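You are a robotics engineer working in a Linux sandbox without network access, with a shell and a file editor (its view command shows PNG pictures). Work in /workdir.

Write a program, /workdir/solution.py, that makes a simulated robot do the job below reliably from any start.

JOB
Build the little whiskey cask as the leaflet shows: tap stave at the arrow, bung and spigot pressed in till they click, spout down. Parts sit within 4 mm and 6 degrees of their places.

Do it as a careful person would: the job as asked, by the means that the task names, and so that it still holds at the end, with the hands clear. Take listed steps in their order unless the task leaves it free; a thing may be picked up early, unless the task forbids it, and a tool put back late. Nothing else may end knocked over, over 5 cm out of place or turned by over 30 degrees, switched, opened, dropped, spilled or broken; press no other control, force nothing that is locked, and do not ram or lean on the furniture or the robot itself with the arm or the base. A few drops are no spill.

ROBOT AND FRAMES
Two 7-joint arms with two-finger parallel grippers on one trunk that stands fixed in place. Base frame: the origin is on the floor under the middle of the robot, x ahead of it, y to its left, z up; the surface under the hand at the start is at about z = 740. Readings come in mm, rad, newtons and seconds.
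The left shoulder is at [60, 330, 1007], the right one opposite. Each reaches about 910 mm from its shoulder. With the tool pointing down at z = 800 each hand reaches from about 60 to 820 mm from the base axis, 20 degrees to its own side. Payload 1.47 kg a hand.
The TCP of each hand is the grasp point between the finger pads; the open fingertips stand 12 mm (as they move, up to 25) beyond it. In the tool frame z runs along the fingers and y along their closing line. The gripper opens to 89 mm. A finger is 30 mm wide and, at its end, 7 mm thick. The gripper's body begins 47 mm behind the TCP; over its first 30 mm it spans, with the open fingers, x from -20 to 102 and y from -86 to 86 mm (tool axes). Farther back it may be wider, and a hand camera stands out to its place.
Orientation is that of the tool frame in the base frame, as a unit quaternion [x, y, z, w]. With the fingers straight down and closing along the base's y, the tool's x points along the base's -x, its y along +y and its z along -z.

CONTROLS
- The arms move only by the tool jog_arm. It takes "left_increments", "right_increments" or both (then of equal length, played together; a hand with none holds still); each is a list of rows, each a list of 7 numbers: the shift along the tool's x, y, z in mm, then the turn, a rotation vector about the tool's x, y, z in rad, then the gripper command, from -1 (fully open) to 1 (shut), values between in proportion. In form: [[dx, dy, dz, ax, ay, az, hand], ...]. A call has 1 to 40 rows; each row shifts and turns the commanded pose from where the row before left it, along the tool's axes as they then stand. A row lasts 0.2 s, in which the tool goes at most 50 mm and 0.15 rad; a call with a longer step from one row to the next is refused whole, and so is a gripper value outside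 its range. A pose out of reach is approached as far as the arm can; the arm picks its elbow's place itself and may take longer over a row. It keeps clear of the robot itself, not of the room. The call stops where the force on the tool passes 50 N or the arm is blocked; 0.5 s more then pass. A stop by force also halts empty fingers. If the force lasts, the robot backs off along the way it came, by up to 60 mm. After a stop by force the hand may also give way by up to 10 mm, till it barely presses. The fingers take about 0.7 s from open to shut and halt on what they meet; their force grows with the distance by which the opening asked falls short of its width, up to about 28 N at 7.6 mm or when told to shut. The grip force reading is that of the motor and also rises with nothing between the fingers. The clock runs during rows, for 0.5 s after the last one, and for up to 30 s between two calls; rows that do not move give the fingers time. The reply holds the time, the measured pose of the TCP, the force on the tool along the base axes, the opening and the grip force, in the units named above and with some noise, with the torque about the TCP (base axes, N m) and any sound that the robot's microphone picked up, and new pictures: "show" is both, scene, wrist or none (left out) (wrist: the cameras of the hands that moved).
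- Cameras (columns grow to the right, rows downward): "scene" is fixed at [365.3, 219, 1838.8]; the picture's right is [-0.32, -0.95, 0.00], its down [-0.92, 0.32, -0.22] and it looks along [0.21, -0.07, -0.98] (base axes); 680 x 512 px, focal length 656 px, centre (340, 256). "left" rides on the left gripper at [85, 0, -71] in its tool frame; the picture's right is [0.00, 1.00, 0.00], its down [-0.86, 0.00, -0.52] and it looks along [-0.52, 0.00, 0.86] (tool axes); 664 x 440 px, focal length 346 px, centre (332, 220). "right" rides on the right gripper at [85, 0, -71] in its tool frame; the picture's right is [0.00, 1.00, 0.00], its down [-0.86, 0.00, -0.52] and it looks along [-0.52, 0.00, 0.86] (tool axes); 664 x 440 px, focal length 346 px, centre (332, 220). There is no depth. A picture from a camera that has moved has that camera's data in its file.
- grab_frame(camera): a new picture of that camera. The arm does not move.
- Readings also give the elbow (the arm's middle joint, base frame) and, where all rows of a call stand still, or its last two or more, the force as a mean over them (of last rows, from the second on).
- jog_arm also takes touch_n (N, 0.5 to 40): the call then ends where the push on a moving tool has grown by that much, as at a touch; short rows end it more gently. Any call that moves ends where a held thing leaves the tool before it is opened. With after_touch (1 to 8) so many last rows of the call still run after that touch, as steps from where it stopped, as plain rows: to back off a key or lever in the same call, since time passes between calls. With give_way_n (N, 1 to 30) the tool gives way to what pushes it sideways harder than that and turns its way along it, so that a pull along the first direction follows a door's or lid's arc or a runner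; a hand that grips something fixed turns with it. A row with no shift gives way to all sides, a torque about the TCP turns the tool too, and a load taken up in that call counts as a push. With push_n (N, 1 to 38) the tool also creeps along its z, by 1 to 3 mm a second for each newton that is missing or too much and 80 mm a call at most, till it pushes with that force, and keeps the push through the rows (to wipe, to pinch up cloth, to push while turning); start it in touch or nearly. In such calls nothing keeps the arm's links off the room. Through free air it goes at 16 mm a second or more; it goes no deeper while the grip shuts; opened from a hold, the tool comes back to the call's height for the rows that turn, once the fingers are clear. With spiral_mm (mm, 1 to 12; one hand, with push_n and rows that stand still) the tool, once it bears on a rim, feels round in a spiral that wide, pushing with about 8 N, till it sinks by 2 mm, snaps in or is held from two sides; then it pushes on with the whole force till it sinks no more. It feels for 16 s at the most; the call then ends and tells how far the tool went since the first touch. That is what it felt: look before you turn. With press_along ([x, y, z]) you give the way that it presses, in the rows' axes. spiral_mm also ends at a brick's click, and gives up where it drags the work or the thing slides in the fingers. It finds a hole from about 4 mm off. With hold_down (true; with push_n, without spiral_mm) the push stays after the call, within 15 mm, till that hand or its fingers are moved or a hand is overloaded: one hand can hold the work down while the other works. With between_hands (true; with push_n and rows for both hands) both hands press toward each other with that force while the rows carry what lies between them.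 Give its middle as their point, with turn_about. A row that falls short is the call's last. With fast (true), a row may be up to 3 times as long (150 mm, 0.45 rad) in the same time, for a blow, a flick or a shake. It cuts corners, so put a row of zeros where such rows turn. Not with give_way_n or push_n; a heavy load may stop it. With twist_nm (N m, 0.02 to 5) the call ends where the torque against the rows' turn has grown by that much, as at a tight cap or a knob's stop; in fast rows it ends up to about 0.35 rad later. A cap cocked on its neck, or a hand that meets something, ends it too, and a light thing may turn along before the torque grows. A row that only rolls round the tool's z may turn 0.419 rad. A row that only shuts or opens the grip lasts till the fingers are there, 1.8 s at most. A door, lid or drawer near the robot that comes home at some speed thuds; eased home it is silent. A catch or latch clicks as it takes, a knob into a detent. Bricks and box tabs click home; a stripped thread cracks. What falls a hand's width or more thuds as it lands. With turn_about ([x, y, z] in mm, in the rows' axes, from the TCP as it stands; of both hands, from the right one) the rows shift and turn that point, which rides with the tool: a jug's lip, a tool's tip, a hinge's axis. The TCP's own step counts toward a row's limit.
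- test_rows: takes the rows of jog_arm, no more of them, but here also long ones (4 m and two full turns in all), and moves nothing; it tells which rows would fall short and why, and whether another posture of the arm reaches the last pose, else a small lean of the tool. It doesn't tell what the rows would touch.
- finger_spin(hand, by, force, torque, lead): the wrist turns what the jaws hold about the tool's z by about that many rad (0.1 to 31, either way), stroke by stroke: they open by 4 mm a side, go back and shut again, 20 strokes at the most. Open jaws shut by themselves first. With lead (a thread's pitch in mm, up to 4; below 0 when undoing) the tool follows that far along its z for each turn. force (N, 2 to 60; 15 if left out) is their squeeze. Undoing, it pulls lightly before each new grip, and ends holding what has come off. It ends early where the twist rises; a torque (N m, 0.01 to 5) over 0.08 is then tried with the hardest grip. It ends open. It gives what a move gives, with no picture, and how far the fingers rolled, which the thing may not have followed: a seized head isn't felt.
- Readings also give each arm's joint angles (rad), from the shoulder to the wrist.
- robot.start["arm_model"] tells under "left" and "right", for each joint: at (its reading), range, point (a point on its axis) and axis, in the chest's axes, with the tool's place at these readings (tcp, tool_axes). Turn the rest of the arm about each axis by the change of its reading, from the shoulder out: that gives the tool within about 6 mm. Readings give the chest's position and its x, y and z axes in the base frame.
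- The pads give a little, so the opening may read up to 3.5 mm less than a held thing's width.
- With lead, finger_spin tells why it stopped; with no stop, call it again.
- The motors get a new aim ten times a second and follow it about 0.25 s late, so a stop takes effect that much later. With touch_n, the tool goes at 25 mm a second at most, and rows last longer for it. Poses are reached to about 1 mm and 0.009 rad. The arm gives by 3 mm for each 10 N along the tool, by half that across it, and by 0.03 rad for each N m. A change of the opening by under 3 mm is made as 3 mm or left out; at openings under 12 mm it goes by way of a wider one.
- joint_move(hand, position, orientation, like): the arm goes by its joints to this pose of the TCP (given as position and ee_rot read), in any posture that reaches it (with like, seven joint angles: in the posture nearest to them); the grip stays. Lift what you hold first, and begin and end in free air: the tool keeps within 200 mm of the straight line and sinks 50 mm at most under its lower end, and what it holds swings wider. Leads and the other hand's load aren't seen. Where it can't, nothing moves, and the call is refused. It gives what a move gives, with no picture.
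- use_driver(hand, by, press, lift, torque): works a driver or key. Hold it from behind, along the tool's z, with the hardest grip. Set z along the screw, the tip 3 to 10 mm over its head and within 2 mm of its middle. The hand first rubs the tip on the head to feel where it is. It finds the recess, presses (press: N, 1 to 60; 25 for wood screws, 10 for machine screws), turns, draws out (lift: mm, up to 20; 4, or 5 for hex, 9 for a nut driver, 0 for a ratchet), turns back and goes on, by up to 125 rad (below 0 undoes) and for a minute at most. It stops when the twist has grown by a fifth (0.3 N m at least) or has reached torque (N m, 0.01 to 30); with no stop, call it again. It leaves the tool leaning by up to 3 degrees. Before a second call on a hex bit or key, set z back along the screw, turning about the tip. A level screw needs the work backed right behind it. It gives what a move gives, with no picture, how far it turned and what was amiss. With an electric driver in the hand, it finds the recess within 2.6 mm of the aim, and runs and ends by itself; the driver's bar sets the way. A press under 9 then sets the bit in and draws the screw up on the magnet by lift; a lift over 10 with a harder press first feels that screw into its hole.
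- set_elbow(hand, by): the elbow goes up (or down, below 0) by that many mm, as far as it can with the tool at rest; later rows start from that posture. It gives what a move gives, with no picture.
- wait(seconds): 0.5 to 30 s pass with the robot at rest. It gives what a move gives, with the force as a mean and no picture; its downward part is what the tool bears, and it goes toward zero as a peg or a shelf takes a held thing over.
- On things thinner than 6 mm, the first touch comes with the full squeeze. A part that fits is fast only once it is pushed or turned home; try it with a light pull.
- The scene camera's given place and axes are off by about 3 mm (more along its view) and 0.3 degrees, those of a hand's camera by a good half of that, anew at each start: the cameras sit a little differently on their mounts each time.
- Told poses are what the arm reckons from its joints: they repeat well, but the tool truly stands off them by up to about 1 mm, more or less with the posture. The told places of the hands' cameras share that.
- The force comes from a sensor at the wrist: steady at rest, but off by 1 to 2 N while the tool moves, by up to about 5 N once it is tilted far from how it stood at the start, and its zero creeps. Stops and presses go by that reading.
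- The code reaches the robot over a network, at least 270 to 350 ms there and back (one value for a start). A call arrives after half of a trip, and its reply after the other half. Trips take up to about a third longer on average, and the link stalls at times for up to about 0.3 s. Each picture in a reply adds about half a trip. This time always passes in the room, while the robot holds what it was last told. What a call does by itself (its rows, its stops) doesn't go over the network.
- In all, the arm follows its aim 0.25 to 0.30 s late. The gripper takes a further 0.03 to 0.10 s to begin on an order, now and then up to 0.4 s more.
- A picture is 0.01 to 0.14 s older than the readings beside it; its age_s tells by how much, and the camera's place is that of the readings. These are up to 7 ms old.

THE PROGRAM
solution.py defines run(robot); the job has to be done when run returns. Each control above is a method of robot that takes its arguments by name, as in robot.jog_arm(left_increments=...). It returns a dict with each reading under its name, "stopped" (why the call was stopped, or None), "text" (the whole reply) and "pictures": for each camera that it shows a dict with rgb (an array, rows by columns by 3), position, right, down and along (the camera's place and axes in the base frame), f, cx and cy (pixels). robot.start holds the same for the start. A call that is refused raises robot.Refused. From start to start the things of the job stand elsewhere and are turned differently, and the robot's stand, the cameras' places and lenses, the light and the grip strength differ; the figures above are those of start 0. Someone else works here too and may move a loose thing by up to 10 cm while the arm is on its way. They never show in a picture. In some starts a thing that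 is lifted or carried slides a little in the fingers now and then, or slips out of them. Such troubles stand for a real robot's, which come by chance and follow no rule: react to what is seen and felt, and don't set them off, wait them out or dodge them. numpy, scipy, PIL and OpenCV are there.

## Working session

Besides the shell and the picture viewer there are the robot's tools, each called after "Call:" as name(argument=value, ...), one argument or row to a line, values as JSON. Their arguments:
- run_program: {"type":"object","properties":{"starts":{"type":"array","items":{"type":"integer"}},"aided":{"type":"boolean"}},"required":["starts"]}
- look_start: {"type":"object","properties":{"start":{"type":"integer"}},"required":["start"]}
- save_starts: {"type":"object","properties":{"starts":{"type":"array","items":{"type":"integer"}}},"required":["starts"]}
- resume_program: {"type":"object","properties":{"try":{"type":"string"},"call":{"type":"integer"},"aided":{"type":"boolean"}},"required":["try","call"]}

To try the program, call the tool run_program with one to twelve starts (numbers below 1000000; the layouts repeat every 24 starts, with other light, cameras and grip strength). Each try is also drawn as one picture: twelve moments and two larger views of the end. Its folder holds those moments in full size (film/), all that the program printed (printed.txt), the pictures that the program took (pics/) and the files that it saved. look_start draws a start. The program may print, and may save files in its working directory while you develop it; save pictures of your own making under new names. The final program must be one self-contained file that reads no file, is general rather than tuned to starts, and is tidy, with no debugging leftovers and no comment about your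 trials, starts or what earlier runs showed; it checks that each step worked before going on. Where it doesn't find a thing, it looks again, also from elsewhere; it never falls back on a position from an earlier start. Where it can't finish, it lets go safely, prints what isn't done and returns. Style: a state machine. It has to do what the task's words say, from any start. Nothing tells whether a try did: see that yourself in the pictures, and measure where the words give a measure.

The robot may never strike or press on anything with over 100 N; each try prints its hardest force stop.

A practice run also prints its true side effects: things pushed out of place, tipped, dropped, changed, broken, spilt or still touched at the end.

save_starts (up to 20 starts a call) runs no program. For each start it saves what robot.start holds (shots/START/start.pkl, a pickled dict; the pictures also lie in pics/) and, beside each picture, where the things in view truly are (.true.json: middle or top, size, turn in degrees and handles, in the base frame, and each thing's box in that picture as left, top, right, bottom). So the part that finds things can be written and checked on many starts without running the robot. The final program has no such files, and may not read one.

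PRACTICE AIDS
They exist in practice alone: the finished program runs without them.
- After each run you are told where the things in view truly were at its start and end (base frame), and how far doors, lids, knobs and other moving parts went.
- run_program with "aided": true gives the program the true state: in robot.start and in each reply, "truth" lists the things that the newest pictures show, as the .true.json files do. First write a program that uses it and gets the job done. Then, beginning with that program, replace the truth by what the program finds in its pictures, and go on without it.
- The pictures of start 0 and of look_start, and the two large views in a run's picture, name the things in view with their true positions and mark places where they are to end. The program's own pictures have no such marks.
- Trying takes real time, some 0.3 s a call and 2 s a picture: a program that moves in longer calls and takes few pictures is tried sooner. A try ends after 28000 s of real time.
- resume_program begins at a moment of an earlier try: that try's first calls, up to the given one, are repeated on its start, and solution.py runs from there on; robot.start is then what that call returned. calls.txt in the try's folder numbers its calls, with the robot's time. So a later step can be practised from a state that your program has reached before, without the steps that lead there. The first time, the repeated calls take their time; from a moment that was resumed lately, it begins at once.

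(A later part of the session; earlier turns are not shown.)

```bash
cd /workdir; cat src/30_find.py src/40_arm.py
```

```text
# ---------------------------------------------------------------- finding things

ANY = (-9, 9)
OAK = ((0.055, 0.5), (-0.08, 9), ANY)
PALE_OAK = ((0.035, 0.25), (-0.1, 0.25), ANY)
GREY = ((-9, -0.06), (-9, -0.15), (-9, 1.6))
UMBER = ((-0.11, 0.14), (-9, -0.07), (-9, 1.6))
PAPER = ((-9, -0.04), (-9, -0.1), (0.6, 9))
IRON = ((-9, 0.08), (-9, 0.15), (-9, 0.75))
COPPER = ((0.15, 9), (0.03, 9), ANY)
BRASS = ((-0.1, 0.3), (0.22, 9), ANY)
BOSS_BRASS = ((-0.1, 0.3), (0.4, 9), ANY)
WALNUT = ((0.04, 0.4), (-9, -0.02), ANY)
SAME = np.eye(4)


class Kind:
    """What a thing looks like: its shape, a rough outline for searching, and points of its core with their colour.

    rests are the poses in which it stands on the bench; a loose thing may also lie any other way.
    """

    def __init__(self, name, shape, rough, colour, core, rests=(SAME,), flips=(SAME,), loose=True, cell=4.0):
        self.name, self.shape, self.rough, self.colour = name, shape, rough, colour
        self.core, self.rests, self.flips = np.array(core, np.float32), np.array(rests), flips
        self.loose, self.cell = loose, cell
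        self.slack = FREE if loose else FLAT
        self.box = np.array([shape.corners.min(0), shape.corners.max(0)])
        self.size = norm(self.box[1] - self.box[0])

    def skin(self):
        """Points all over the surface, closely enough spaced to keep a finger clear of it."""
        return surface_points(self.shape.quads, 2.0 if self.size < 400 else 7.0)

    def tree(self):
        return cKDTree(self.skin)


class Thing:
    """A thing of a kind at a pose, with the share of its edges that the pictures bore out."""

    def __init__(self, kind, t, score=0.0):
        self.kind, self.pose, self.score = kind, t, score

    @property
    def middle(self):
        return apply(self.pose, self.kind.box.mean(0))

    @property
    def quads(self):
        return self.kind.shape.placed(self.pose)

    @property
    def core(self):
        return apply(self.pose, self.kind.core)

    @property
    def skin(self):
        return apply(self.pose, self.kind.skin)

    @property
    def tilt(self):
        return np.arccos(np.clip(self.pose[2, 2], -1, 1))


def surface_points(quads, spacing):
    points = []
    for a, b, c, d in quads:
        u, v = grid(*(np.linspace(0, 1, int(length / spacing) + 2)
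                      for length in (max(norm(b - a), norm(c - d)), max(norm(d - a), norm(c - b))))).T[..., None]
        points.append((a + (b - a) * u) * (1 - v) + (d + (c - d) * u) * v)
    return thinned(np.concatenate(points), spacing / 2)


def thinned(points, cell):
    return points[np.unique(np.floor(points / cell).astype(np.int64) @ (1, 4099, 4099 ** 2), return_index=True)[1]]


def quads_of(things):
    return np.concatenate([np.zeros((0, 4, 3))] + [thing.quads for thing in things])


def hoop_kind(name, radius, colour):
    return Kind(name, Shape(hoop_rings(radius), spacing=7), Shape(hoop_rings(radius, 16), spacing=25), colour,
                ring(radius - 1.2, 6.3, 12), cell=3.0)


def stave_kind(name, shape):
    return Kind(name, shape, Shape(block((-20.5, 20.5), (-7.5, 3.5), (-62.5, 62.5)), spacing=18), OAK,
                grid((-13, 13), [-2], (-54, 54, 0, -27, 27)),
                rests=[pose(8.5 * Z, about(0, np.pi / 2)), pose(6 * Z, about(0, -np.pi / 2)), pose(65 * Z)],
                flips=(SAME, turn(1, np.pi), pose(-4 * Y) @ turn(2, np.pi), pose(-4 * Y) @ turn(0, np.pi)))


KINDS = {kind.name: kind for kind in (
    Kind("stand", STAND, Shape(block((-69, 94), (-69, 69), (10, 11)), lathe([(45.9, 41), (45.9, 41.6)], 8), spacing=16), GREY,
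         np.r_[grid((-60, 60, 84), (-58, 58), [11]), ring(55, 38, 6)], loose=False, cell=6.0),
    Kind("rack", RACK, Shape(block((-100, 100), (-106, 106), (5, 6)),
                             *(block((x - 11, x + 11), (y - 26, y + 26), (20, 21)) for x, y in SOCKETS), spacing=30), UMBER,
         grid((-88, 88, -40, 40), (-94, 94, -30, 30), [6]), flips=[turn(2, k * np.pi / 2) for k in range(4)], loose=False, cell=6.0),
    Kind("holder", HOLDER, Shape(block((-29.5, 29.5), (-49.5, 49.5), (4, 5)), lathe([(8.5, 21), (8.5, 22)], 8) - 28 * Y, spacing=10),
         UMBER, grid((-23, 23), (-43, 43, 0), [5]), flips=(SAME, turn(2, np.pi)), loose=False),
    Kind("leaflet", LEAFLET, LEAFLET, PAPER,
         [(-96 + 0.581 * (z - 4), y, z) for z in (9, 70, 130) for y in (-204, 204, 0)], loose=False, cell=6.0),
    stave_kind("oak stave", STAVE),
    stave_kind("tap stave", TAP_STAVE),
    hoop_kind("iron hoop", 60.5, IRON),
    hoop_kind("copper hoop", 57.8, COPPER),
    hoop_kind("brass hoop", 55.2, BRASS),
    Kind("head", HEAD, Shape(lathe([(52.4, 9), (52.4, 14), (15.9, 14), (15.9, 28.3), (8, 28.3), (8, 25)], 12), spacing=27), PALE_OAK,
         np.r_[ring(43, 12, 8), ring(12, 25, 3)]),
    Kind("bung", BUNG, Shape(lathe([(7.4, -13.5), (7.4, 0), (11.7, 0), (11.7, 14)], 8), spacing=7), WALNUT,
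         np.r_[ring(8, 4, 3), ring(-8, 10, 3)],
         rests=[pose(11.7 * Z, about(0, np.pi / 2)), pose(15 * Z, about(0, np.pi)), pose(22 * Z)],
         flips=(SAME, turn(0, np.pi), pose(14 * Z) @ turn(0, np.pi)), cell=2.5),
    Kind("spigot", SPIGOT, Shape(block((-27, 0), (-7.3, 7.3), (-7.2, 7.2)), block((0, 17), (-3.6, 3.6), (-3.6, 3.6)),
                                 block((-26, -5), (-2.7, 2.7), (14, 21)), spacing=7), BRASS,
         [(-22, 0, 0), (12, 0, 0), (-5, 4, -2), (-5, -4, -2), (-20, 4, -2), (-20, -4, -2)],
         rests=[pose(35 * Z), pose(7.8 * Z, about(0, np.pi / 2)), pose(7.8 * Z, about(0, -np.pi / 2))],
         flips=[turn(0, k * np.pi / 2) for k in range(4)], cell=2.5),
)}


class Hull:
    """The cells of a box that have the kind's colour in all views that show them."""

    def __init__(self, kind, views, low, high, known=()):
        self.low, self.cell = np.asarray(low, np.float32), kind.cell
        self.count = np.ceil((np.asarray(high) - low) / self.cell).astype(int) + 1
        index = np.indices(self.count, np.int16).reshape(3, -1).T
        doubt, seen = np.zeros((2, len(index)), np.float32)
        for v in views:
            misfit = cv2.erode(v.misfit(kind.colour), np.ones((3, 3), np.uint8))
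            values = sample(cv2.merge([misfit, v.open]), v.project(self.low + index * np.float32(self.cell)))
            keep = doubt + values[:, 0] < 2.5
            index, doubt, seen = index[keep], (doubt + values[:, 0])[keep], (seen + values[:, 1])[keep]
        self.values = np.zeros(self.count, np.float32)
        worth = np.exp(-doubt * 3 / np.clip(seen, 1, 4)) * (seen > min(2, len(views)) - 0.5)
        self.values[tuple(index.T)] = worth
        self.points = self.low + index[worth > 0.6] * np.float32(self.cell)
        self.explain(kind, views, known)

    def explain(self, kind, views, known):
        """Keeps as points only the cells whose colour the known things don't account for in two views."""
        bare = np.zeros(len(self.points))
        cover = quads_of([thing for thing in known if thing.kind.name not in ("rack", "holder")])
        for v in views:
            own = (v.misfit(kind.colour) < 0.3) & (v.open > 0) & ~v.mask(cover, 3)
            bare += sample(own.astype(np.float32), v.project(self.points))
        self.points = self.points[bare > min(2, len(views)) - 0.5]

    def solid_points(self):
        """The points that lie in a lump of some size."""
        near = cKDTree(self.points).query_ball_point(self.points, 3 * self.cell, return_length=True)
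        return self.points[near > 60].astype(float)

    def at(self, points):
        index = np.round((points - self.low) / self.cell).astype(int)
        within = ((index >= 0) & (index < self.count)).all(-1)
        return self.values[tuple(np.clip(index, 0, self.count - 1).T)] * within


def seed_poses(kind, hull, random, count):
    """Random poses whose cores lie in the hull."""
    rests = kind.rests[random.integers(len(kind.rests), size=count)]
    r = about(2, random.uniform(-np.pi, np.pi, count)) @ rests[:, :3, :3]
    free = random.random(count) < 0.7 * kind.loose
    r[free] = Rotation.from_rotvec(random.normal(size=(free.sum(), 3)) * random.choice([0.15, 0.5, 1.5], (free.sum(), 1))
                                   ).as_matrix() @ r[free]
    r = r.astype(np.float32)
    p = hull.points[random.integers(len(hull.points), size=count)] + random.uniform(-0.5, 0.5, (count, 3)) * kind.cell
    p -= np.einsum("nij,nj->ni", r, kind.core[random.integers(len(kind.core), size=count)])
    p[~free, 2] = TABLE + rests[~free, 2, 3]
    lack = np.zeros(count)
    for k, point in enumerate(kind.core):
        lack += 1 - hull.at(p + r @ point)
        keep = lack < 0.7 + (0.2 if kind.loose else 0.55) * k
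        p, r, lack = p[keep], r[keep], lack[keep]
    return p.astype(np.float32), r, -lack


def merit(kind, p, r, views):
    """How well each of many poses matches the views, by rough outline and colour."""
    rough = kind.rough
    level = np.sum(rough.normals * rough.points, axis=2)[:, None]
    turned = r.transpose(0, 2, 1)
    points = p[:, None] + rough.points.astype(np.float32) @ turned
    ahead = points + rough.tangents.astype(np.float32) @ turned
    core = p[:, None] + kind.core @ turned
    edge, shown, misfit, seen = np.zeros((4, len(p)))
    for v in views:
        values = sample(cv2.merge([v.misfit(kind.colour), v.open]), v.project(core)).sum(1)
        misfit += values[:, 0]
        seen += values[:, 1]
        k = np.flatnonzero(values[:, 1] > 1)
        facing = np.einsum("nj,nji->ni", v.eye - p[k], r[k]) @ rough.normals.transpose(0, 2, 1) > level
        i, j = np.nonzero((facing[0] != facing[1]) & rough.convex)
        uv = v.project(points[k[i], j])
        along = v.project(ahead[k[i], j]) - uv
        weights = rough.weights[j] * sample(v.open, uv) * norm(along)
        uv[:, 1] += v.size[1] * (np.round(bearing(along) * 8 / np.pi) % 8)
        edge += np.bincount(k[i], weights * sample(v.nearness, uv) / 255, len(p))
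        shown += np.bincount(k[i], weights, len(p))
    sunk = np.maximum(0, TABLE - 3 - points[..., 2].min(1))
    return edge / (shown + 10) - 0.8 * (misfit + 1) / (seen + 1) - 0.03 * sunk


def best_apart(p, scores, cell, each, most):
    """The indices of the best scores, with at most so many in each cell of space."""
    order = np.argsort(-scores)
    keys = np.floor(p[order] / cell).astype(np.int64) @ (1, 4099, 4099 ** 2)
    by_cell = np.argsort(keys, kind="stable")
    rank = np.empty(len(p), int)
    rank[by_cell] = np.arange(len(p)) - np.searchsorted(keys[by_cell], keys[by_cell])
    return order[rank < each][:most]


def likely_poses(kind, views, hull, random, most):
    """The poses that a random search and some hill climbing leave over, best first."""
    count = int(np.clip(len(hull.points) * 100, 6e4, 5e5))
    p, r, scores = seed_poses(kind, hull, random, count)
    if not len(p):
        return []
    k = best_apart(p, scores, kind.size / 10, 40, 8000)
    p, r, scores = p[k], r[k], merit(kind, p[k], r[k], views)
    freedom = np.array([1, 1, 1, 1, 1, 1] if kind.loose else [1, 1, 0, 0, 0, 1])
    for reach, kept in zip((4, 4, 3, 3, 2, 2, 1.5, 1.5, 1, 1), (300, 200, 150, 120, 100, 80, 70, 60, 60, 60)):
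        k = best_apart(p, scores, kind.size / 8, 4, kept)
        p, r, scores = p[k], r[k], scores[k]
        steps = random.normal(size=(len(p), 14, 6)) * freedom * (random.random((len(p), 14, 6)) < 0.5)
        steps *= reach * min(1, kind.size / 70) * np.r_[1, 1, 1, [3 / kind.size] * 3]
        steps[:, 0] = 0
        p = (p[:, None] + steps[..., :3]).reshape(-1, 3).astype(np.float32)
        r = (Rotation.from_rotvec(steps[..., 3:].reshape(-1, 3)).as_matrix() @ np.repeat(r, 14, 0)).astype(np.float32)
        scores = merit(kind, p, r, views)
        k = scores.reshape(-1, 14).argmax(1) + 14 * np.arange(len(p) // 14)
        p, r, scores = p[k], r[k], scores[k]
    poses = []
    for k in np.argsort(-scores):
        t = pose(p[k], Rotation.from_matrix(r[k]).as_matrix())
        if len(poses) < most and all(gap(kind, t, other) > kind.size / 15 for other in poses):
            poses.append(t)
    return poses


def gap(kind, a, b):
    """How far the kind's core at one pose is from its core at another, whichever way round."""
    return norm(apply(a, kind.core)[:, None] - apply(b, kind.core)).min(1).mean()


def tint_share(thing, views, screens):
    """The share of the thing's core that shows its colour where nothing hides it."""
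    misfit = seen = 0.0
    for v in views:
        uv = v.project(thing.core[~v.hidden(thing.core, screens)])
        misfit += sample(v.misfit(thing.kind.colour), uv).sum()
        seen += sample(v.open, uv).sum()
    return 1 - (misfit + 0.5) / (seen + 0.5)


def refined(kind, t, views, screens, slack=None, axes=np.eye(3)):
    """The thing at the pose that a fit from t reaches; its score counts edges and colour."""
    views = [v for v in views if v.inside(v.project(apply(t, kind.core))).any()]
    fitted, share, total = fit(kind.shape, t, views, slack or kind.slack, screens=screens, axes=axes)
    thing = Thing(kind, fitted)
    if apply(fitted, kind.shape.corners)[:, 2].min() > TABLE - 5:
        thing.score = share * total / (total + 15) * min(1, 1.15 * tint_share(thing, views, screens))
    return thing


def settled(kind, t, views, screens):
    """The best fit near t, whichever way round; a weak one is tried again from poses around it."""
    best = max((refined(kind, t @ flip, views, screens) for flip in kind.flips), key=lambda thing: thing.score)
    random = np.random.default_rng(0)
    for k in range(12 * kind.loose):
        if best.score > 0.66:
            break
        jolt = nudged(SAME, random.normal(size=6) * (1.5, 1.5, 1.5, 0.03, 0.03, 0.2))
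        thing = refined(kind, best.pose @ kind.flips[k % len(kind.flips)] @ jolt, views, screens)
        if thing.score > best.score:
            best = thing
    return best


def overlap(a, b):
    """Whether two things would take up the same room."""
    return (norm(a.core[:, None] - b.core).min(1) < 9).sum() > 2 or norm(a.middle - b.middle) < 9


def find(kind, views, low, high, known=(), most=1, least=0.5):
    """Up to so many things of the kind in a box of space, besides the known things."""
    random = np.random.default_rng(len(known) + len(views))
    hull = Hull(kind, views, low, high, known)
    found, misses = [], 0
    while len(found) < most and misses < 3 and len(hull.points) > 3:
        others = list(known) + found
        tried = [refined(kind, t, views, quads_of(others)) for t in likely_poses(kind, views, hull, random, 6 + 2 * (most - len(found)))]
        before = len(found)
        tried.sort(key=lambda thing: -thing.score)
        for thing in tried:
            others = list(known) + found
            if len(found) == most or thing.score < 0.75 * max(least, tried[0].score):
                break
            if not any(overlap(thing, other) for other in others if other.kind.loose):
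                thing = settled(kind, thing.pose, views, quads_of(others))
                if thing.score > least and not any(overlap(thing, other) for other in others if other.kind.loose):
                    found.append(thing)
        misses += len(found) == before
        hull.explain(kind, views, list(known) + found)
    return found


# ---------------------------------------------------------------- the arm's geometry

UPPER_ARM, FOREARM, WRIST = np.array([[52.5, 0, 293], [-77.5, 0, 342.5], [-76, 0, 246.8]])
LOWEST = np.array([-3.054, -2.024, -3.054, 0.4, -3.054, -1.658, -3.054])
HIGHEST = np.array([3.054, 2.059, 3.054, 3.159, 3.054, 3.106, 3.054])
HALF_TURN = about(2, np.pi)
CAMERA = pose((85, 0, -71), frame((-0.5175, 0, 0.8557), Y))
WIDE = 89.0


class Chain:
    """Forward and inverse kinematics of one arm, in the joint readings' own signs."""

    def __init__(self, side, reading):
        self.signs = np.array([-1, 1, -1, 1, -1, 1, -1]) if side == "left" else np.ones(7)
        self.shoulder = np.array(reading["chest position"], float) + (60, 330 if side == "left" else -330, 0)

    def links(self, q):
        """The seven joints' frames and the places of elbow, wrist and TCP."""
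        q = np.asarray(q) * self.signs
        frames = list(itertools.accumulate((about(2 - k % 2, q[..., k]) for k in range(7)), np.matmul))
        elbow = self.shoulder + frames[2] @ UPPER_ARM
        wrist = elbow + frames[3] @ FOREARM
        return frames, elbow, wrist, wrist + frames[5] @ WRIST

    def tool(self, q):
        frames, _, _, tcp = self.links(q)
        return pose(tcp, frames[6] @ HALF_TURN)

    def balls(self, q):
        """Centres and radii of balls that cover the arm from the elbow to the back of the gripper."""
        frames, elbow, wrist, tcp = self.links(q)
        bend = elbow + frames[3] @ (FOREARM * (1, 0, 0.3))
        flange = tcp - 165 * frames[5][..., 2]
        knuckle = tcp - 255 * frames[5][..., 2]
        centres = [self.shoulder + (elbow - self.shoulder) * 0.7, elbow, (elbow + bend) / 2, knuckle, (knuckle + flange) / 2, flange]
        centres += [bend + (wrist - bend) * k / 4 for k in range(5)]
        return np.stack(centres, axis=-2), np.array([75, 80, 75, 56, 50, 48, 68, 64, 68, 74, 72.0])

    def follow(self, q, t):
        """The posture that the least motion from q gives for a nearby tool pose, or None."""
        for _ in range(6):
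            frames, elbow, wrist, tcp = self.links(q)
            miss = offset(pose(tcp, frames[6] @ HALF_TURN), t) * (1, 1, 1, 300, 300, 300)
            if norm(miss) < 0.5:
                return q if self.leeway(q) > 0.06 else None
            axes = np.array([f[:, 2 - k % 2] for k, f in enumerate(frames)]) * self.signs[:, None]
            slope = np.c_[np.cross(axes, tcp - np.array([self.shoulder] * 3 + [elbow, wrist, wrist, tcp])), 300 * axes]
            q = q + slope @ np.linalg.solve(slope.T @ slope + 25 * np.eye(6), miss)
        return None

    def leeway(self, q):
        return np.minimum(q - LOWEST, HIGHEST - q).min(-1)

    def postures(self, t):
        """The postures that put the tool at t, the handiest first, and how awkward each is."""
        roll = np.linspace(-2.95, 2.95, 150)
        hand = t[:3, :3] @ HALF_TURN @ about(2, -roll)
        reach = t[:3, 3] - self.shoulder - hand @ WRIST
        upper, fore = norm(UPPER_ARM), norm(FOREARM)
        cosine = (norm(reach) ** 2 - upper ** 2 - fore ** 2) / (2 * upper * fore)
        k = np.abs(cosine) < 1
        roll, hand, way, bend = roll[k], hand[k], unit(reach[k]), 0.3998 + np.arccos(cosine[k])
        local = unit(about(1, -bend) @ UPPER_ARM + FOREARM)
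        pivot = hand[:, :, 1]
        side = way - pivot * np.sum(way * pivot, axis=1, keepdims=True)
        along = local[:, 2:] / (norm(side)[:, None] + 1e-9)
        found = []
        for branch in (1, -1):
            z = along * unit(side) + branch * np.sqrt(np.clip(1 - along ** 2, 0, 1)) * np.cross(pivot, unit(side))
            x = (way - local[:, 2:] * z) / local[:, :1]
            lower = np.stack([x, np.cross(z, x), z], axis=-1)
            top, end = lower @ about(1, -bend), lower.transpose(0, 2, 1) @ hand
            for s in (1, -1):
                found.append(np.stack([np.arctan2(s * top[:, 1, 2], s * top[:, 0, 2]), s * np.arccos(np.clip(top[:, 2, 2], -1, 1)),
                                       np.arctan2(s * top[:, 2, 1], -s * top[:, 2, 0]), bend, np.arctan2(-end[:, 0, 1], end[:, 1, 1]),
                                       np.arctan2(-end[:, 2, 0], end[:, 2, 2]), roll], axis=1)[np.abs(along[:, 0]) < 1])
        q = np.concatenate(found) * self.signs
        q = q[(self.leeway(q) > 0.12) & (np.abs(q[:, 0]) < 2.0) & (np.abs(q[:, 2]) < 2.0)]
        cost = self.awkwardness(q)
        order = np.argsort(cost)
        return q[order], cost[order]

    def awkwardness(self, q):
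        """Twisted arms, low elbows, joints near their ends and a nearly straight wrist all count."""
        elbow = self.links(q)[1]
        return (0.3 * q[..., 2] ** 2 + 0.3 * q[..., 4] ** 2 + np.clip(1200 - elbow[..., 2], 0, None) / 150
                + 8 * np.clip(0.4 - self.leeway(q), 0, None) + 3 * np.clip(0.45 - np.abs(q[..., 5]), 0, None)
                + 0.1 * np.abs(q[..., 6]))


def fingertip(width):
    """How far the fingertips stand beyond the TCP."""
    return np.sqrt(57 ** 2 - (width / 2 - 8.3) ** 2) - 32


def both_sides(boxes):
    boxes = np.array(boxes, float)
    return np.concatenate([boxes, np.sort(boxes * np.array([1, -1, 1])[:, None], axis=2)]).transpose(0, 2, 1)


def finger_boxes(width, closed=None):
    """Low and high corners of boxes round the fingers, all the way from one opening to a smaller one."""
    closed = width if closed is None else closed
    inner, outer, tip, back = closed / 2, width / 2, fingertip(closed), fingertip(width)
    return both_sides([[(-16, 16), (inner, outer + 6.5), (back - 40, tip)],
                       [(-8, 8), (inner + 2, outer + 13), (back - 45, tip - 9)],
                       [(-12, 12), (inner + 1, outer + 18), (back - 57, tip - 37)]])


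def body_boxes(width):
    """The same for the fingers' links, the gripper's body and the camera."""
    tip, span = fingertip(width), 51.5 + 0.39 * width
    links = both_sides([[(-16, 16), (width / 2, (span + width / 2 + 18) / 2), (-90, tip - 52)],
                        [(-16, 16), (width / 2, span), (-95, -27 - 0.33 * width)]])
    return np.concatenate([links, np.array([[(-26, 26), (-51, 51), (-95, -47)], [(-38, 38), (-51, 51), (-155, -85)],
                                            [(-57, -30), (-18, 18), (-119, -79)], [(68, 112), (-17, 17), (-102, -62)],
                                            [(30, 85), (-10, 10), (-130, -80)]]).transpose(0, 2, 1)])


def box_quads(boxes):
    rings = np.array([block(*box.T) for box in boxes])
    ahead = np.roll(rings, -1, axis=2)
    sides = np.stack([rings[:, 0], ahead[:, 0], ahead[:, 1], rings[:, 1]], axis=2)
    return np.concatenate([sides.reshape(-1, 4, 3), rings[:, 1], rings[:, 0, ::-1]])


def box_distance(boxes, t, points):
    """The least distance of the points and of the bench's top from boxes in the frame t; below 0 inside."""
    middle, half = boxes.mean(1), (boxes[:, 1] - boxes[:, 0]) / 2
    least = (apply(t, middle)[:, 2] - half @ np.abs(t[2, :3])).min() - TABLE
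    if len(points):
        out = np.abs(apply(inv(t), points)[:, None] - middle) - half
        most = out.max(2)
        near = most < least
        least = np.min(norm(np.maximum(out[near], 0)) + np.minimum(most[near], 0), initial=least)
    return least


class Room:
    """Everything that a hand, its load and its arm have to keep clear of, as points and balls."""

    def __init__(self, points, balls):
        self.fine, self.coarse = cKDTree(points), cKDTree(thinned(points, 7.0))
        self.balls = balls

    def distance(self, boxes, t, tree, within):
        low, high = boxes[:, 0].min(0), boxes[:, 1].max(0)
        near = tree.query_ball_point(apply(t, (low + high) / 2), norm(high - low) / 2 + within)
        least = min(within, box_distance(boxes, t, tree.data[near]))
        centres, radii = self.balls
        out = np.maximum(0, np.abs(apply(inv(t), centres)[:, None] - boxes.mean(1)) - (boxes[:, 1] - boxes[:, 0]) / 2)
        return min(least, (norm(out).min(1) - radii).min())

    def fingers(self, t, width, closed=None, within=6.0):
        return self.distance(finger_boxes(width, closed), t, self.fine, within)

    def body(self, t, width, within=25.0):
        return self.distance(body_boxes(width), t, self.coarse, within) - 2

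    def arm(self, chain, q):
        centres, radii = chain.balls(q)
        least = np.minimum(self.coarse.query(centres, distance_upper_bound=130)[0], centres[..., 2] - TABLE)
        least = np.minimum(least, (norm(centres[..., None, :] - self.balls[0]) - self.balls[1]).min(-1))
        return (least - radii).min(-1)

    def load(self, t, held, within=25.0):
        return self.distance(held.kind.box[None], t @ held.pose, self.coarse, within) if held else within

    def sight(self, eye, target):
        """Whether nothing stands in the line of sight, short of the target itself."""
        ray = target + unit(eye - target) * np.arange(35, norm(eye - target), 6)[:, None]
        return (self.coarse.query(ray, distance_upper_bound=8)[0].min() > 7
                and (norm(ray[:, None] - self.balls[0]) > self.balls[1]).all())

    def whole(self, chain, q, width, held):
        """The clearance of arm, hand and load in a posture, up to 25 mm."""
        t = chain.tool(q)
        return min(self.arm(chain, q), self.body(t, width), self.load(t, held),
                   self.distance(finger_boxes(width), t, self.coarse, 25.0))


def line(a, b, stride=45.0, swing=0.14):
    """Poses in even steps on the straight way from a to b, without a."""
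    step = offset(a, b)
    count = int(np.ceil(max(norm(step[:3]) / stride, norm(step[3:]) / swing, 1e-6)))
    return [nudged(a, step * k / count) for k in range(1, count + 1)]


def backed(t, by):
    """The tool drawn back along its own axis."""
    return t @ pose(-by * Z)
```

```bash
cd /workdir; cat src/50_move.py src/60_grasp.py
```

```text
# ---------------------------------------------------------------- moving an arm

class Trouble(Exception):
    """A step didn't work out; the job goes on by looking again."""


class Arm:
    """One arm: its readings, its camera, what it holds, and its moves."""

    def __init__(self, robot, side, reading):
        self.robot, self.side, self.reading = robot, side, reading
        self.chain = Chain(side, reading)
        self.camera = inv(self.tool) @ camera_pose(reading["pictures"][side])
        self.mount = np.eye(4)
        self.opening = WIDE
        self.held = None  # a Thing with its pose in the tool's frame
        self.held_width = 0.0
        self.other = None

    @property
    def tool(self):
        return pose(self.reading[self.side + "_position"], Rotation.from_quat(self.reading[self.side + "_ee_rot"]).as_matrix())

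    @property
    def q(self):
        return np.array(self.reading[self.side + "_joint angles"], float)

    @property
    def width(self):
        return float(np.clip(self.reading[self.side + "_width"], 0, WIDE))

    @property
    def force(self):
        return np.array(self.reading[self.side + "_force"], float)

    @property
    def load(self):
        """What it holds, in the base frame."""
        return Thing(self.held.kind, self.tool @ self.held.pose, self.held.score)

    def boxes(self):
        return np.concatenate([finger_boxes(self.width), body_boxes(self.width)])

    def call(self, control, **arguments):
        try:
            reply = getattr(self.robot, control)(**arguments)
        except self.robot.Refused as refusal:
            raise Trouble(f"{control} was refused: {refusal}")
        self.reading.update({name: value for name, value in reply.items() if name != "pictures"})
        return reply

    def snap(self):
        """A new view from the hand's camera, with both hands and the other arm screened off."""
        picture = self.robot.grab_frame(camera=self.side)["pictures"][self.side]
        tool = camera_pose(picture) @ inv(self.camera)
        self.reading[self.side + "_position"] = tool[:3, 3]
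        self.reading[self.side + "_ee_rot"] = Rotation.from_matrix(tool[:3, :3]).as_quat()
        centres, radii = self.other.chain.balls(self.other.q)
        cubes = centres[:, None] + 0.8 * radii[:, None, None] * np.array([[-1], [1]])
        return View(picture, self.mount, [apply(self.tool, box_quads(self.boxes()[:11])), box_quads(cubes),
                                          apply(self.other.tool, box_quads(self.other.boxes()))])

    def jog(self, poses, **options):
        """Plays the poses as rows; gives the reason of a stop, or None."""
        grip = float(np.clip(1 - 2 * self.opening / WIDE, -1, 1))
        rows = []
        for a, b in zip([self.tool] + poses, poses):
            step = inv(a) @ b
            rows.append([*map(float, step[:3, 3]), *map(float, Rotation.from_matrix(step[:3, :3]).as_rotvec()), grip])
        for first in range(0, len(rows), 40):
            stopped = self.call("jog_arm", **{self.side + "_increments": rows[first:first + 40]}, **options)["stopped"]
            if stopped:
                return stopped
        return None

    def move(self, goal, stride=40.0, exact=False):
        """Straight to the goal through free air."""
        stopped = self.jog(line(self.tool, goal, stride))
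        for _ in range(2 * exact):
            if not stopped and 0.6 < np.dot(apart(self.tool, goal), (1, 100)) < 15:
                stopped = self.jog([goal])
        if stopped or np.dot(apart(self.tool, goal), (1, 100)) > 15:
            raise Trouble(f"the {self.side} hand didn't get there: {stopped or 'out of reach'}")

    def feel(self, goal, touch=5.0, stride=3.0):
        """Slowly toward the goal till something pushes back; gives how much of the way is left."""
        start = self.tool
        self.jog(line(start, goal, stride, 0.03), touch_n=touch)
        return float((goal - self.tool)[:3, 3] @ unit((goal - start)[:3, 3]))

    def grip(self, opening):
        self.opening = float(np.clip(opening, 0, WIDE))
        self.jog([self.tool])

    def glides(self, room, goal):
        """The posture in which a straight move to the goal ends, if that move is clear."""
        q, path = self.q, [self.q]
        for t in line(self.tool, goal, 20, 0.1):
            q = self.chain.follow(q, t)
            if q is None or np.abs(q - path[-1]).max() > 0.25:
                return None
            path.append(q)
        return q if self.clear(room, path) else None

    def clear(self, room, path):
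        """Whether a row of postures keeps its distance, which may be small only near its ends."""
        width = max(self.width, self.opening)
        first, last = (room.whole(self.chain, q, width, self.held) for q in (path[0], path[-1]))
        return all(room.whole(self.chain, path[k], width, self.held) > min(18, first - 1 + 3 * k, last - 1 + 3 * (len(path) - 1 - k))
                   for k in sorted(range(len(path)), key=lambda k: (k % 4, abs(2 * k - len(path)))))

    def sweep(self, a, b):
        """Postures on the joints' straight way from a to b."""
        count = int(np.abs(b - a) @ (700, 700, 450, 550, 300, 380, 130) / 45) + 3
        return np.linspace(a, b, count)

    def raised(self, q, by):
        t = self.chain.tool(q)
        inward = unit((self.chain.shoulder - t[:3, 3]) * (1, 1, 0)) * 0.4 * by * (q[3] < 1.3)
        for step in line(t, shifted(t, by * Z + inward), 25):
            q = self.chain.follow(q, step) if q is not None else None
        return q

    def route(self, room, goal):
        """Postures to pass through on a clear way to the goal posture."""
        start, random = self.q, np.random.default_rng(0)
        ends = [[q for q in (end, self.raised(end, 70), self.raised(end, 150)) if q is not None] for end in (start, goal)]
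        middle = (ends[0][-1] + ends[1][-1]) / 2
        vias = [middle * (1, 1, 0.5, 1, 0.5, 1, 1) - (0, lift, 0, 0, 0, 0, 0) + random.normal(size=7) * spread
                for lift, spread in [(0.25, 0), (0.5, 0), (0.8, 0)] + [(0.4, 0.35)] * 20]
        vias = [q for q in vias if self.chain.leeway(q) > 0.2]
        known = {}

        def passable(a, b):
            key = a.tobytes() + b.tobytes()
            if key not in known:
                known[key] = a is b or self.clear(room, self.sweep(a, b))
            return known[key]

        for via in [None] + vias:
            if via is not None and room.whole(self.chain, via, self.opening, self.held) < 20:
                continue
            for a, b in itertools.product(*ends):
                way = [start, a] + ([] if via is None else [via]) + [b, goal]
                if all(passable(*leg) for leg in zip(way, way[1:])):
                    return [q for before, q in zip(way, way[1:]) if q is not before]
        raise Trouble(f"no clear way for the {self.side} arm")

    def swing(self, goal):
        """By the joints to a posture, in halves where the tool would stray far from the straight line."""
        path = self.chain.links(np.linspace(self.q, goal, 13))[3]
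        if norm(path - np.linspace(path[0], path[-1], 13)).max() > 150 or path[:, 2].min() < path[[0, -1], 2].min() - 35:
            self.swing((self.q + goal) / 2)
        t = self.chain.tool(goal)
        reply = self.call("joint_move", hand=self.side, position=t[:3, 3].tolist(),
                          orientation=Rotation.from_matrix(t[:3, :3]).as_quat().tolist(), like=goal.tolist())
        if reply["stopped"]:
            raise Trouble(f"the {self.side} arm was stopped: {reply['stopped']}")

    def travel(self, room, goal):
        """To a posture, or one much like it, clear of the room."""
        t = self.chain.tool(goal)
        glide = self.glides(room, t) if apart(self.tool, t)[1] < 1.2 else None
        if glide is not None and np.abs(glide - goal).max() < 0.45:
            self.move(t)
            if np.abs(self.q - goal).max() < 0.7:
                return
        for q in self.route(room, goal):
            self.swing(q)

    def posture(self, room, t, onward=(), near=0.15):
        """The handiest clear posture for a tool pose from which the onward poses can be reached, and its cost."""
        postures, costs = self.chain.postures(t)
        if not len(postures):
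            return None, np.inf
        costs = costs + near * np.abs(postures - self.q).max(1)
        k = np.argsort(costs)[:60]
        gaps = room.arm(self.chain, postures[k])
        costs = costs[k] + np.clip(30 - gaps, 0, None) / 15 + 1e3 * (gaps < 8)
        for j in np.argsort(costs)[:9:4]:
            q = postures[k[j]] if costs[j] < 1e3 else None
            for a, b in zip([t, *onward], onward):
                for step in line(a, b, 30):
                    q = self.chain.follow(q, step) if q is not None else None
                if q is not None and room.arm(self.chain, q) < 8:
                    q = None
            if q is not None:
                return postures[k[j]], costs[j]
        return None, np.inf

    def viewpoint(self, room, hiders, target, eyes):
        """The handiest clear posture that has the camera look at the target from one of the eyes (place, cost)."""
        best, least = None, np.inf
        for eye, extra in sorted(eyes, key=lambda option: option[1]):
            if extra < least and hiders.sight(eye, target):
                for roll in np.arange(12) * np.pi / 6:
                    t = pose(eye, frame(target - eye, np.cross(Z, target - eye) + 1e-3 * Y) @ about(2, roll)) @ inv(CAMERA)
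                    q, cost = self.posture(room, t, near=0.5)
                    if cost + extra < least and room.whole(self.chain, q, self.opening, self.held) > 15:
                        best, least = q, cost + extra
        return best


# ---------------------------------------------------------------- choosing grasps

TIP_GAP = 1.2


class Grasp:
    """A way to hold a thing: the tool's pose in the thing's frame, the width it closes to, and what speaks against it."""

    def __init__(self, t, width, cost=0.0, style=""):
        self.pose, self.width, self.cost, self.style = t, width, cost, style
        self.opening = self.posture = self.above = self.lift = self.after = None


def pinch(point, across, way, width, cost=0.0, style=""):
    """The two grasps that close along across and reach along way with their fingertips to the point."""
    for sign in (1, -1):
        t = pose(point, frame(way, np.cross(sign * np.asarray(across, float), way)))
        yield Grasp(backed(t, fingertip(width)), width, cost, style)


def bite(kind, grasp):
    """The grasp centred on what lies between its pads, with the poorness of that hold added to its cost; or None."""
    points, tip = apply(inv(grasp.pose), kind.skin), fingertip(grasp.width)
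    points = points[(np.abs(points[:, 0]) < 15) & (np.abs(points[:, 1]) < grasp.width / 2 + 7)
                    & (points[:, 2] < tip - 1) & (points[:, 2] > tip - 39)]
    if len(points) < 10:
        return None
    low, high = points[:, 1].min(), points[:, 1].max()
    patches = [points[np.abs(points[:, 1] - side) < 0.4][:, ::2] for side in (low, high)]
    spread = min(norm(np.ptp(patch, axis=0)) for patch in patches)
    depth = min(tip - patch[:, 1].min() for patch in patches)
    askew = norm(np.maximum(0, np.maximum(patches[0].min(0) - patches[1].max(0), patches[1].min(0) - patches[0].max(0))))
    if depth < 2.8 or askew > 2 or not -7 < high - low - grasp.width < 3:
        return None
    cost = grasp.cost + 6 / (spread + 2) + 0.2 * max(0, 7 - depth)
    return Grasp(grasp.pose @ pose(Y * (low + high) / 2), high - low, cost, grasp.style)


def fitted_in(thing, grasp, room):
    """The grasp drawn back as far as the fingers need, with the widest opening that has room; or None."""
    best = None
    for play in (16, 9, 5):
        g, opening = grasp.pose, min(WIDE, grasp.width + play)
        for _ in range(5):
            gap = room.fingers(thing.pose @ g, opening, grasp.width - 2)
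            if gap > TIP_GAP - 0.1:
                break
            g = backed(g, max(TIP_GAP - gap, 1.5 * (gap < 0.5)))
        held = bite(thing.kind, Grasp(g, grasp.width, grasp.cost, grasp.style))
        if held is None:
            continue
        tool, held.opening = thing.pose @ held.pose, min(WIDE, held.width + play)
        beside = min(room.fingers(backed(tool, by), held.opening) for by in (3, 20, 45))
        if room.fingers(tool, held.opening, held.width - 2) > 0.6 and beside > 0.8:
            held.cost += 2.5 / min(beside, 3.5) + 4 / play
            if best is None or held.cost < best.cost:
                best = held
            if beside > 3:
                break
    return best


def way_out(thing, room, tool):
    """The direction in which the thing lifts free of its neighbours, or None."""
    low, high = thing.kind.box + (2.0 if thing.kind.size < 100 else 4.0) * np.array([[1], [-1]])
    if "stave" in thing.kind.name:
        high[1] = 0.5
    near = apply(inv(thing.pose), room.fine.data[room.fine.query_ball_point(thing.middle, thing.kind.size / 2 + 40)])
    near = near[~((near > low) & (near < high)).all(1)]
    ways = [Z, -tool[:3, 2], thing.pose[:3, 2] * np.sign(thing.pose[2, 2])]
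    for way in ways[::-1] if thing.tilt < 0.3 else ways:
        swept = near - np.arange(3, 40, 3)[:, None, None] * (way @ thing.pose[:3, :3])
        if way[2] > 0.4 and ((swept > low) & (swept < high)).all(2).any(0).sum() < 3:
            return way
    return None


def best_grasp(arm, thing, grasps, room, finish, ceiling=np.inf):
    """The cheapest grasp that the arm can take and finish the step with; finish gives (cost, what to do after)."""
    tools = [thing.pose @ grasp.pose for grasp in grasps]
    queue = [(grasp.cost + 1.2, k, 0, grasp) for k, (grasp, tool) in enumerate(zip(grasps, tools)) if tool[2, 2] < -0.25]
    heapq.heapify(queue)
    while queue and queue[0][0] < ceiling:
        _, k, stage, grasp = heapq.heappop(queue)
        if stage == 0:
            reachable = len(arm.chain.postures(backed(tools[k], 3))[0]) and room.body(backed(tools[k], 12), grasp.width + 5) > 0
            grasp = fitted_in(thing, grasp, room) if reachable else None
            if grasp is None:
                continue
        elif stage == 1:
            tool = thing.pose @ grasp.pose
            gap = min(room.body(backed(tool, by), grasp.opening) for by in (0, 35, 70))
            own = box_distance(body_boxes(grasp.width), pose(2 * TABLE * Z), apply(pose(2 * TABLE * Z) @ inv(grasp.pose), thing.kind.skin[::5]))
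            way = way_out(thing, room, tool) if gap > 1.5 and own > 2 else None
            if way is None:
                continue
            grasp.above = backed(tool, 75)
            grasp.lift = [shifted(tool, 25 * way)]
            inward = unit((arm.chain.shoulder - tool[:3, 3]) * (1, 1, 0)) * (norm(arm.chain.shoulder - tool[:3, 3]) > 720)
            for rise in (50, 90, 130):
                grasp.lift[1:] = [shifted(grasp.lift[0], rise * (Z + 0.3 * inward))]
                if room.load(grasp.lift[1], Thing(thing.kind, inv(grasp.pose))) > 20:
                    break
            gap = min(gap, *(room.body(t, grasp.width) for t in line(tool, grasp.lift[1], 35)))
            grasp.posture, cost = arm.posture(room, grasp.above, [tool] + grasp.lift)
            if gap < 1.5 or grasp.posture is None:
                continue
            grasp.cost += cost + 4 / min(gap, 12) - 0.33
        elif stage == 2:
            cost, grasp.after = finish(grasp)
            grasp.cost += cost
        else:
            return grasp
        heapq.heappush(queue, (grasp.cost, k, stage + 1, grasp))
    return None


def propped_by(thing, others):
    """Whether the thing would stay as it is with only the bench and these others to rest on."""
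    skin = thing.skin[::2]
    touching = skin[:, 2] < TABLE + 2.5
    for other in others:
        if norm(other.middle - thing.middle) < (other.kind.size + thing.kind.size) / 2:
            touching |= other.kind.tree.query(apply(inv(other.pose), skin), distance_upper_bound=2.8)[0] < 2.8
    toward = (skin[touching] - thing.middle)[:, :2] @ ring(1, 0, 12)[:, :2].T
    return touching.any() and toward.max(0).min() > -1.5


def stave_grasps(offset=None):
    """Grasps by the edges, to stand a stave up; with an offset across it, grasps by the faces of its top, to set it in."""
    if offset is not None:
        return [g for depth in (27, 21) for g in pinch((offset, -2.7, 62.5 - depth), Y, -Z, 11.6, (27 - depth) / 8, "top")]
    grasps = []
    for lean in rad([90, 75, 60, 45, 30, 10]):
        for face, height in itertools.product((1, -1), (-28, -12, -4, 4, 14, 25, 36, 46)):
            way = face * np.sin(lean) * Y - np.cos(lean) * Z
            cost = 1.5 + abs(height) / 80 + 0.8 * np.sin(lean) ** 4
            grasps += pinch((0, 2, height) + way * (12 / max(np.sin(lean), 0.5)), X, way, 44.0 - height / 14, cost, "edges")
    for lean in rad([-80, -50, -25, 0, 25, 50, 80]):
        for height in (46, 16, -3):
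            way = np.sin(lean) * X - np.cos(lean) * Z
            grasps += pinch((0, -2, height) + way * 10, Y, way, 15.0 - height / 14, 1.8, "faces")
    return grasps
```

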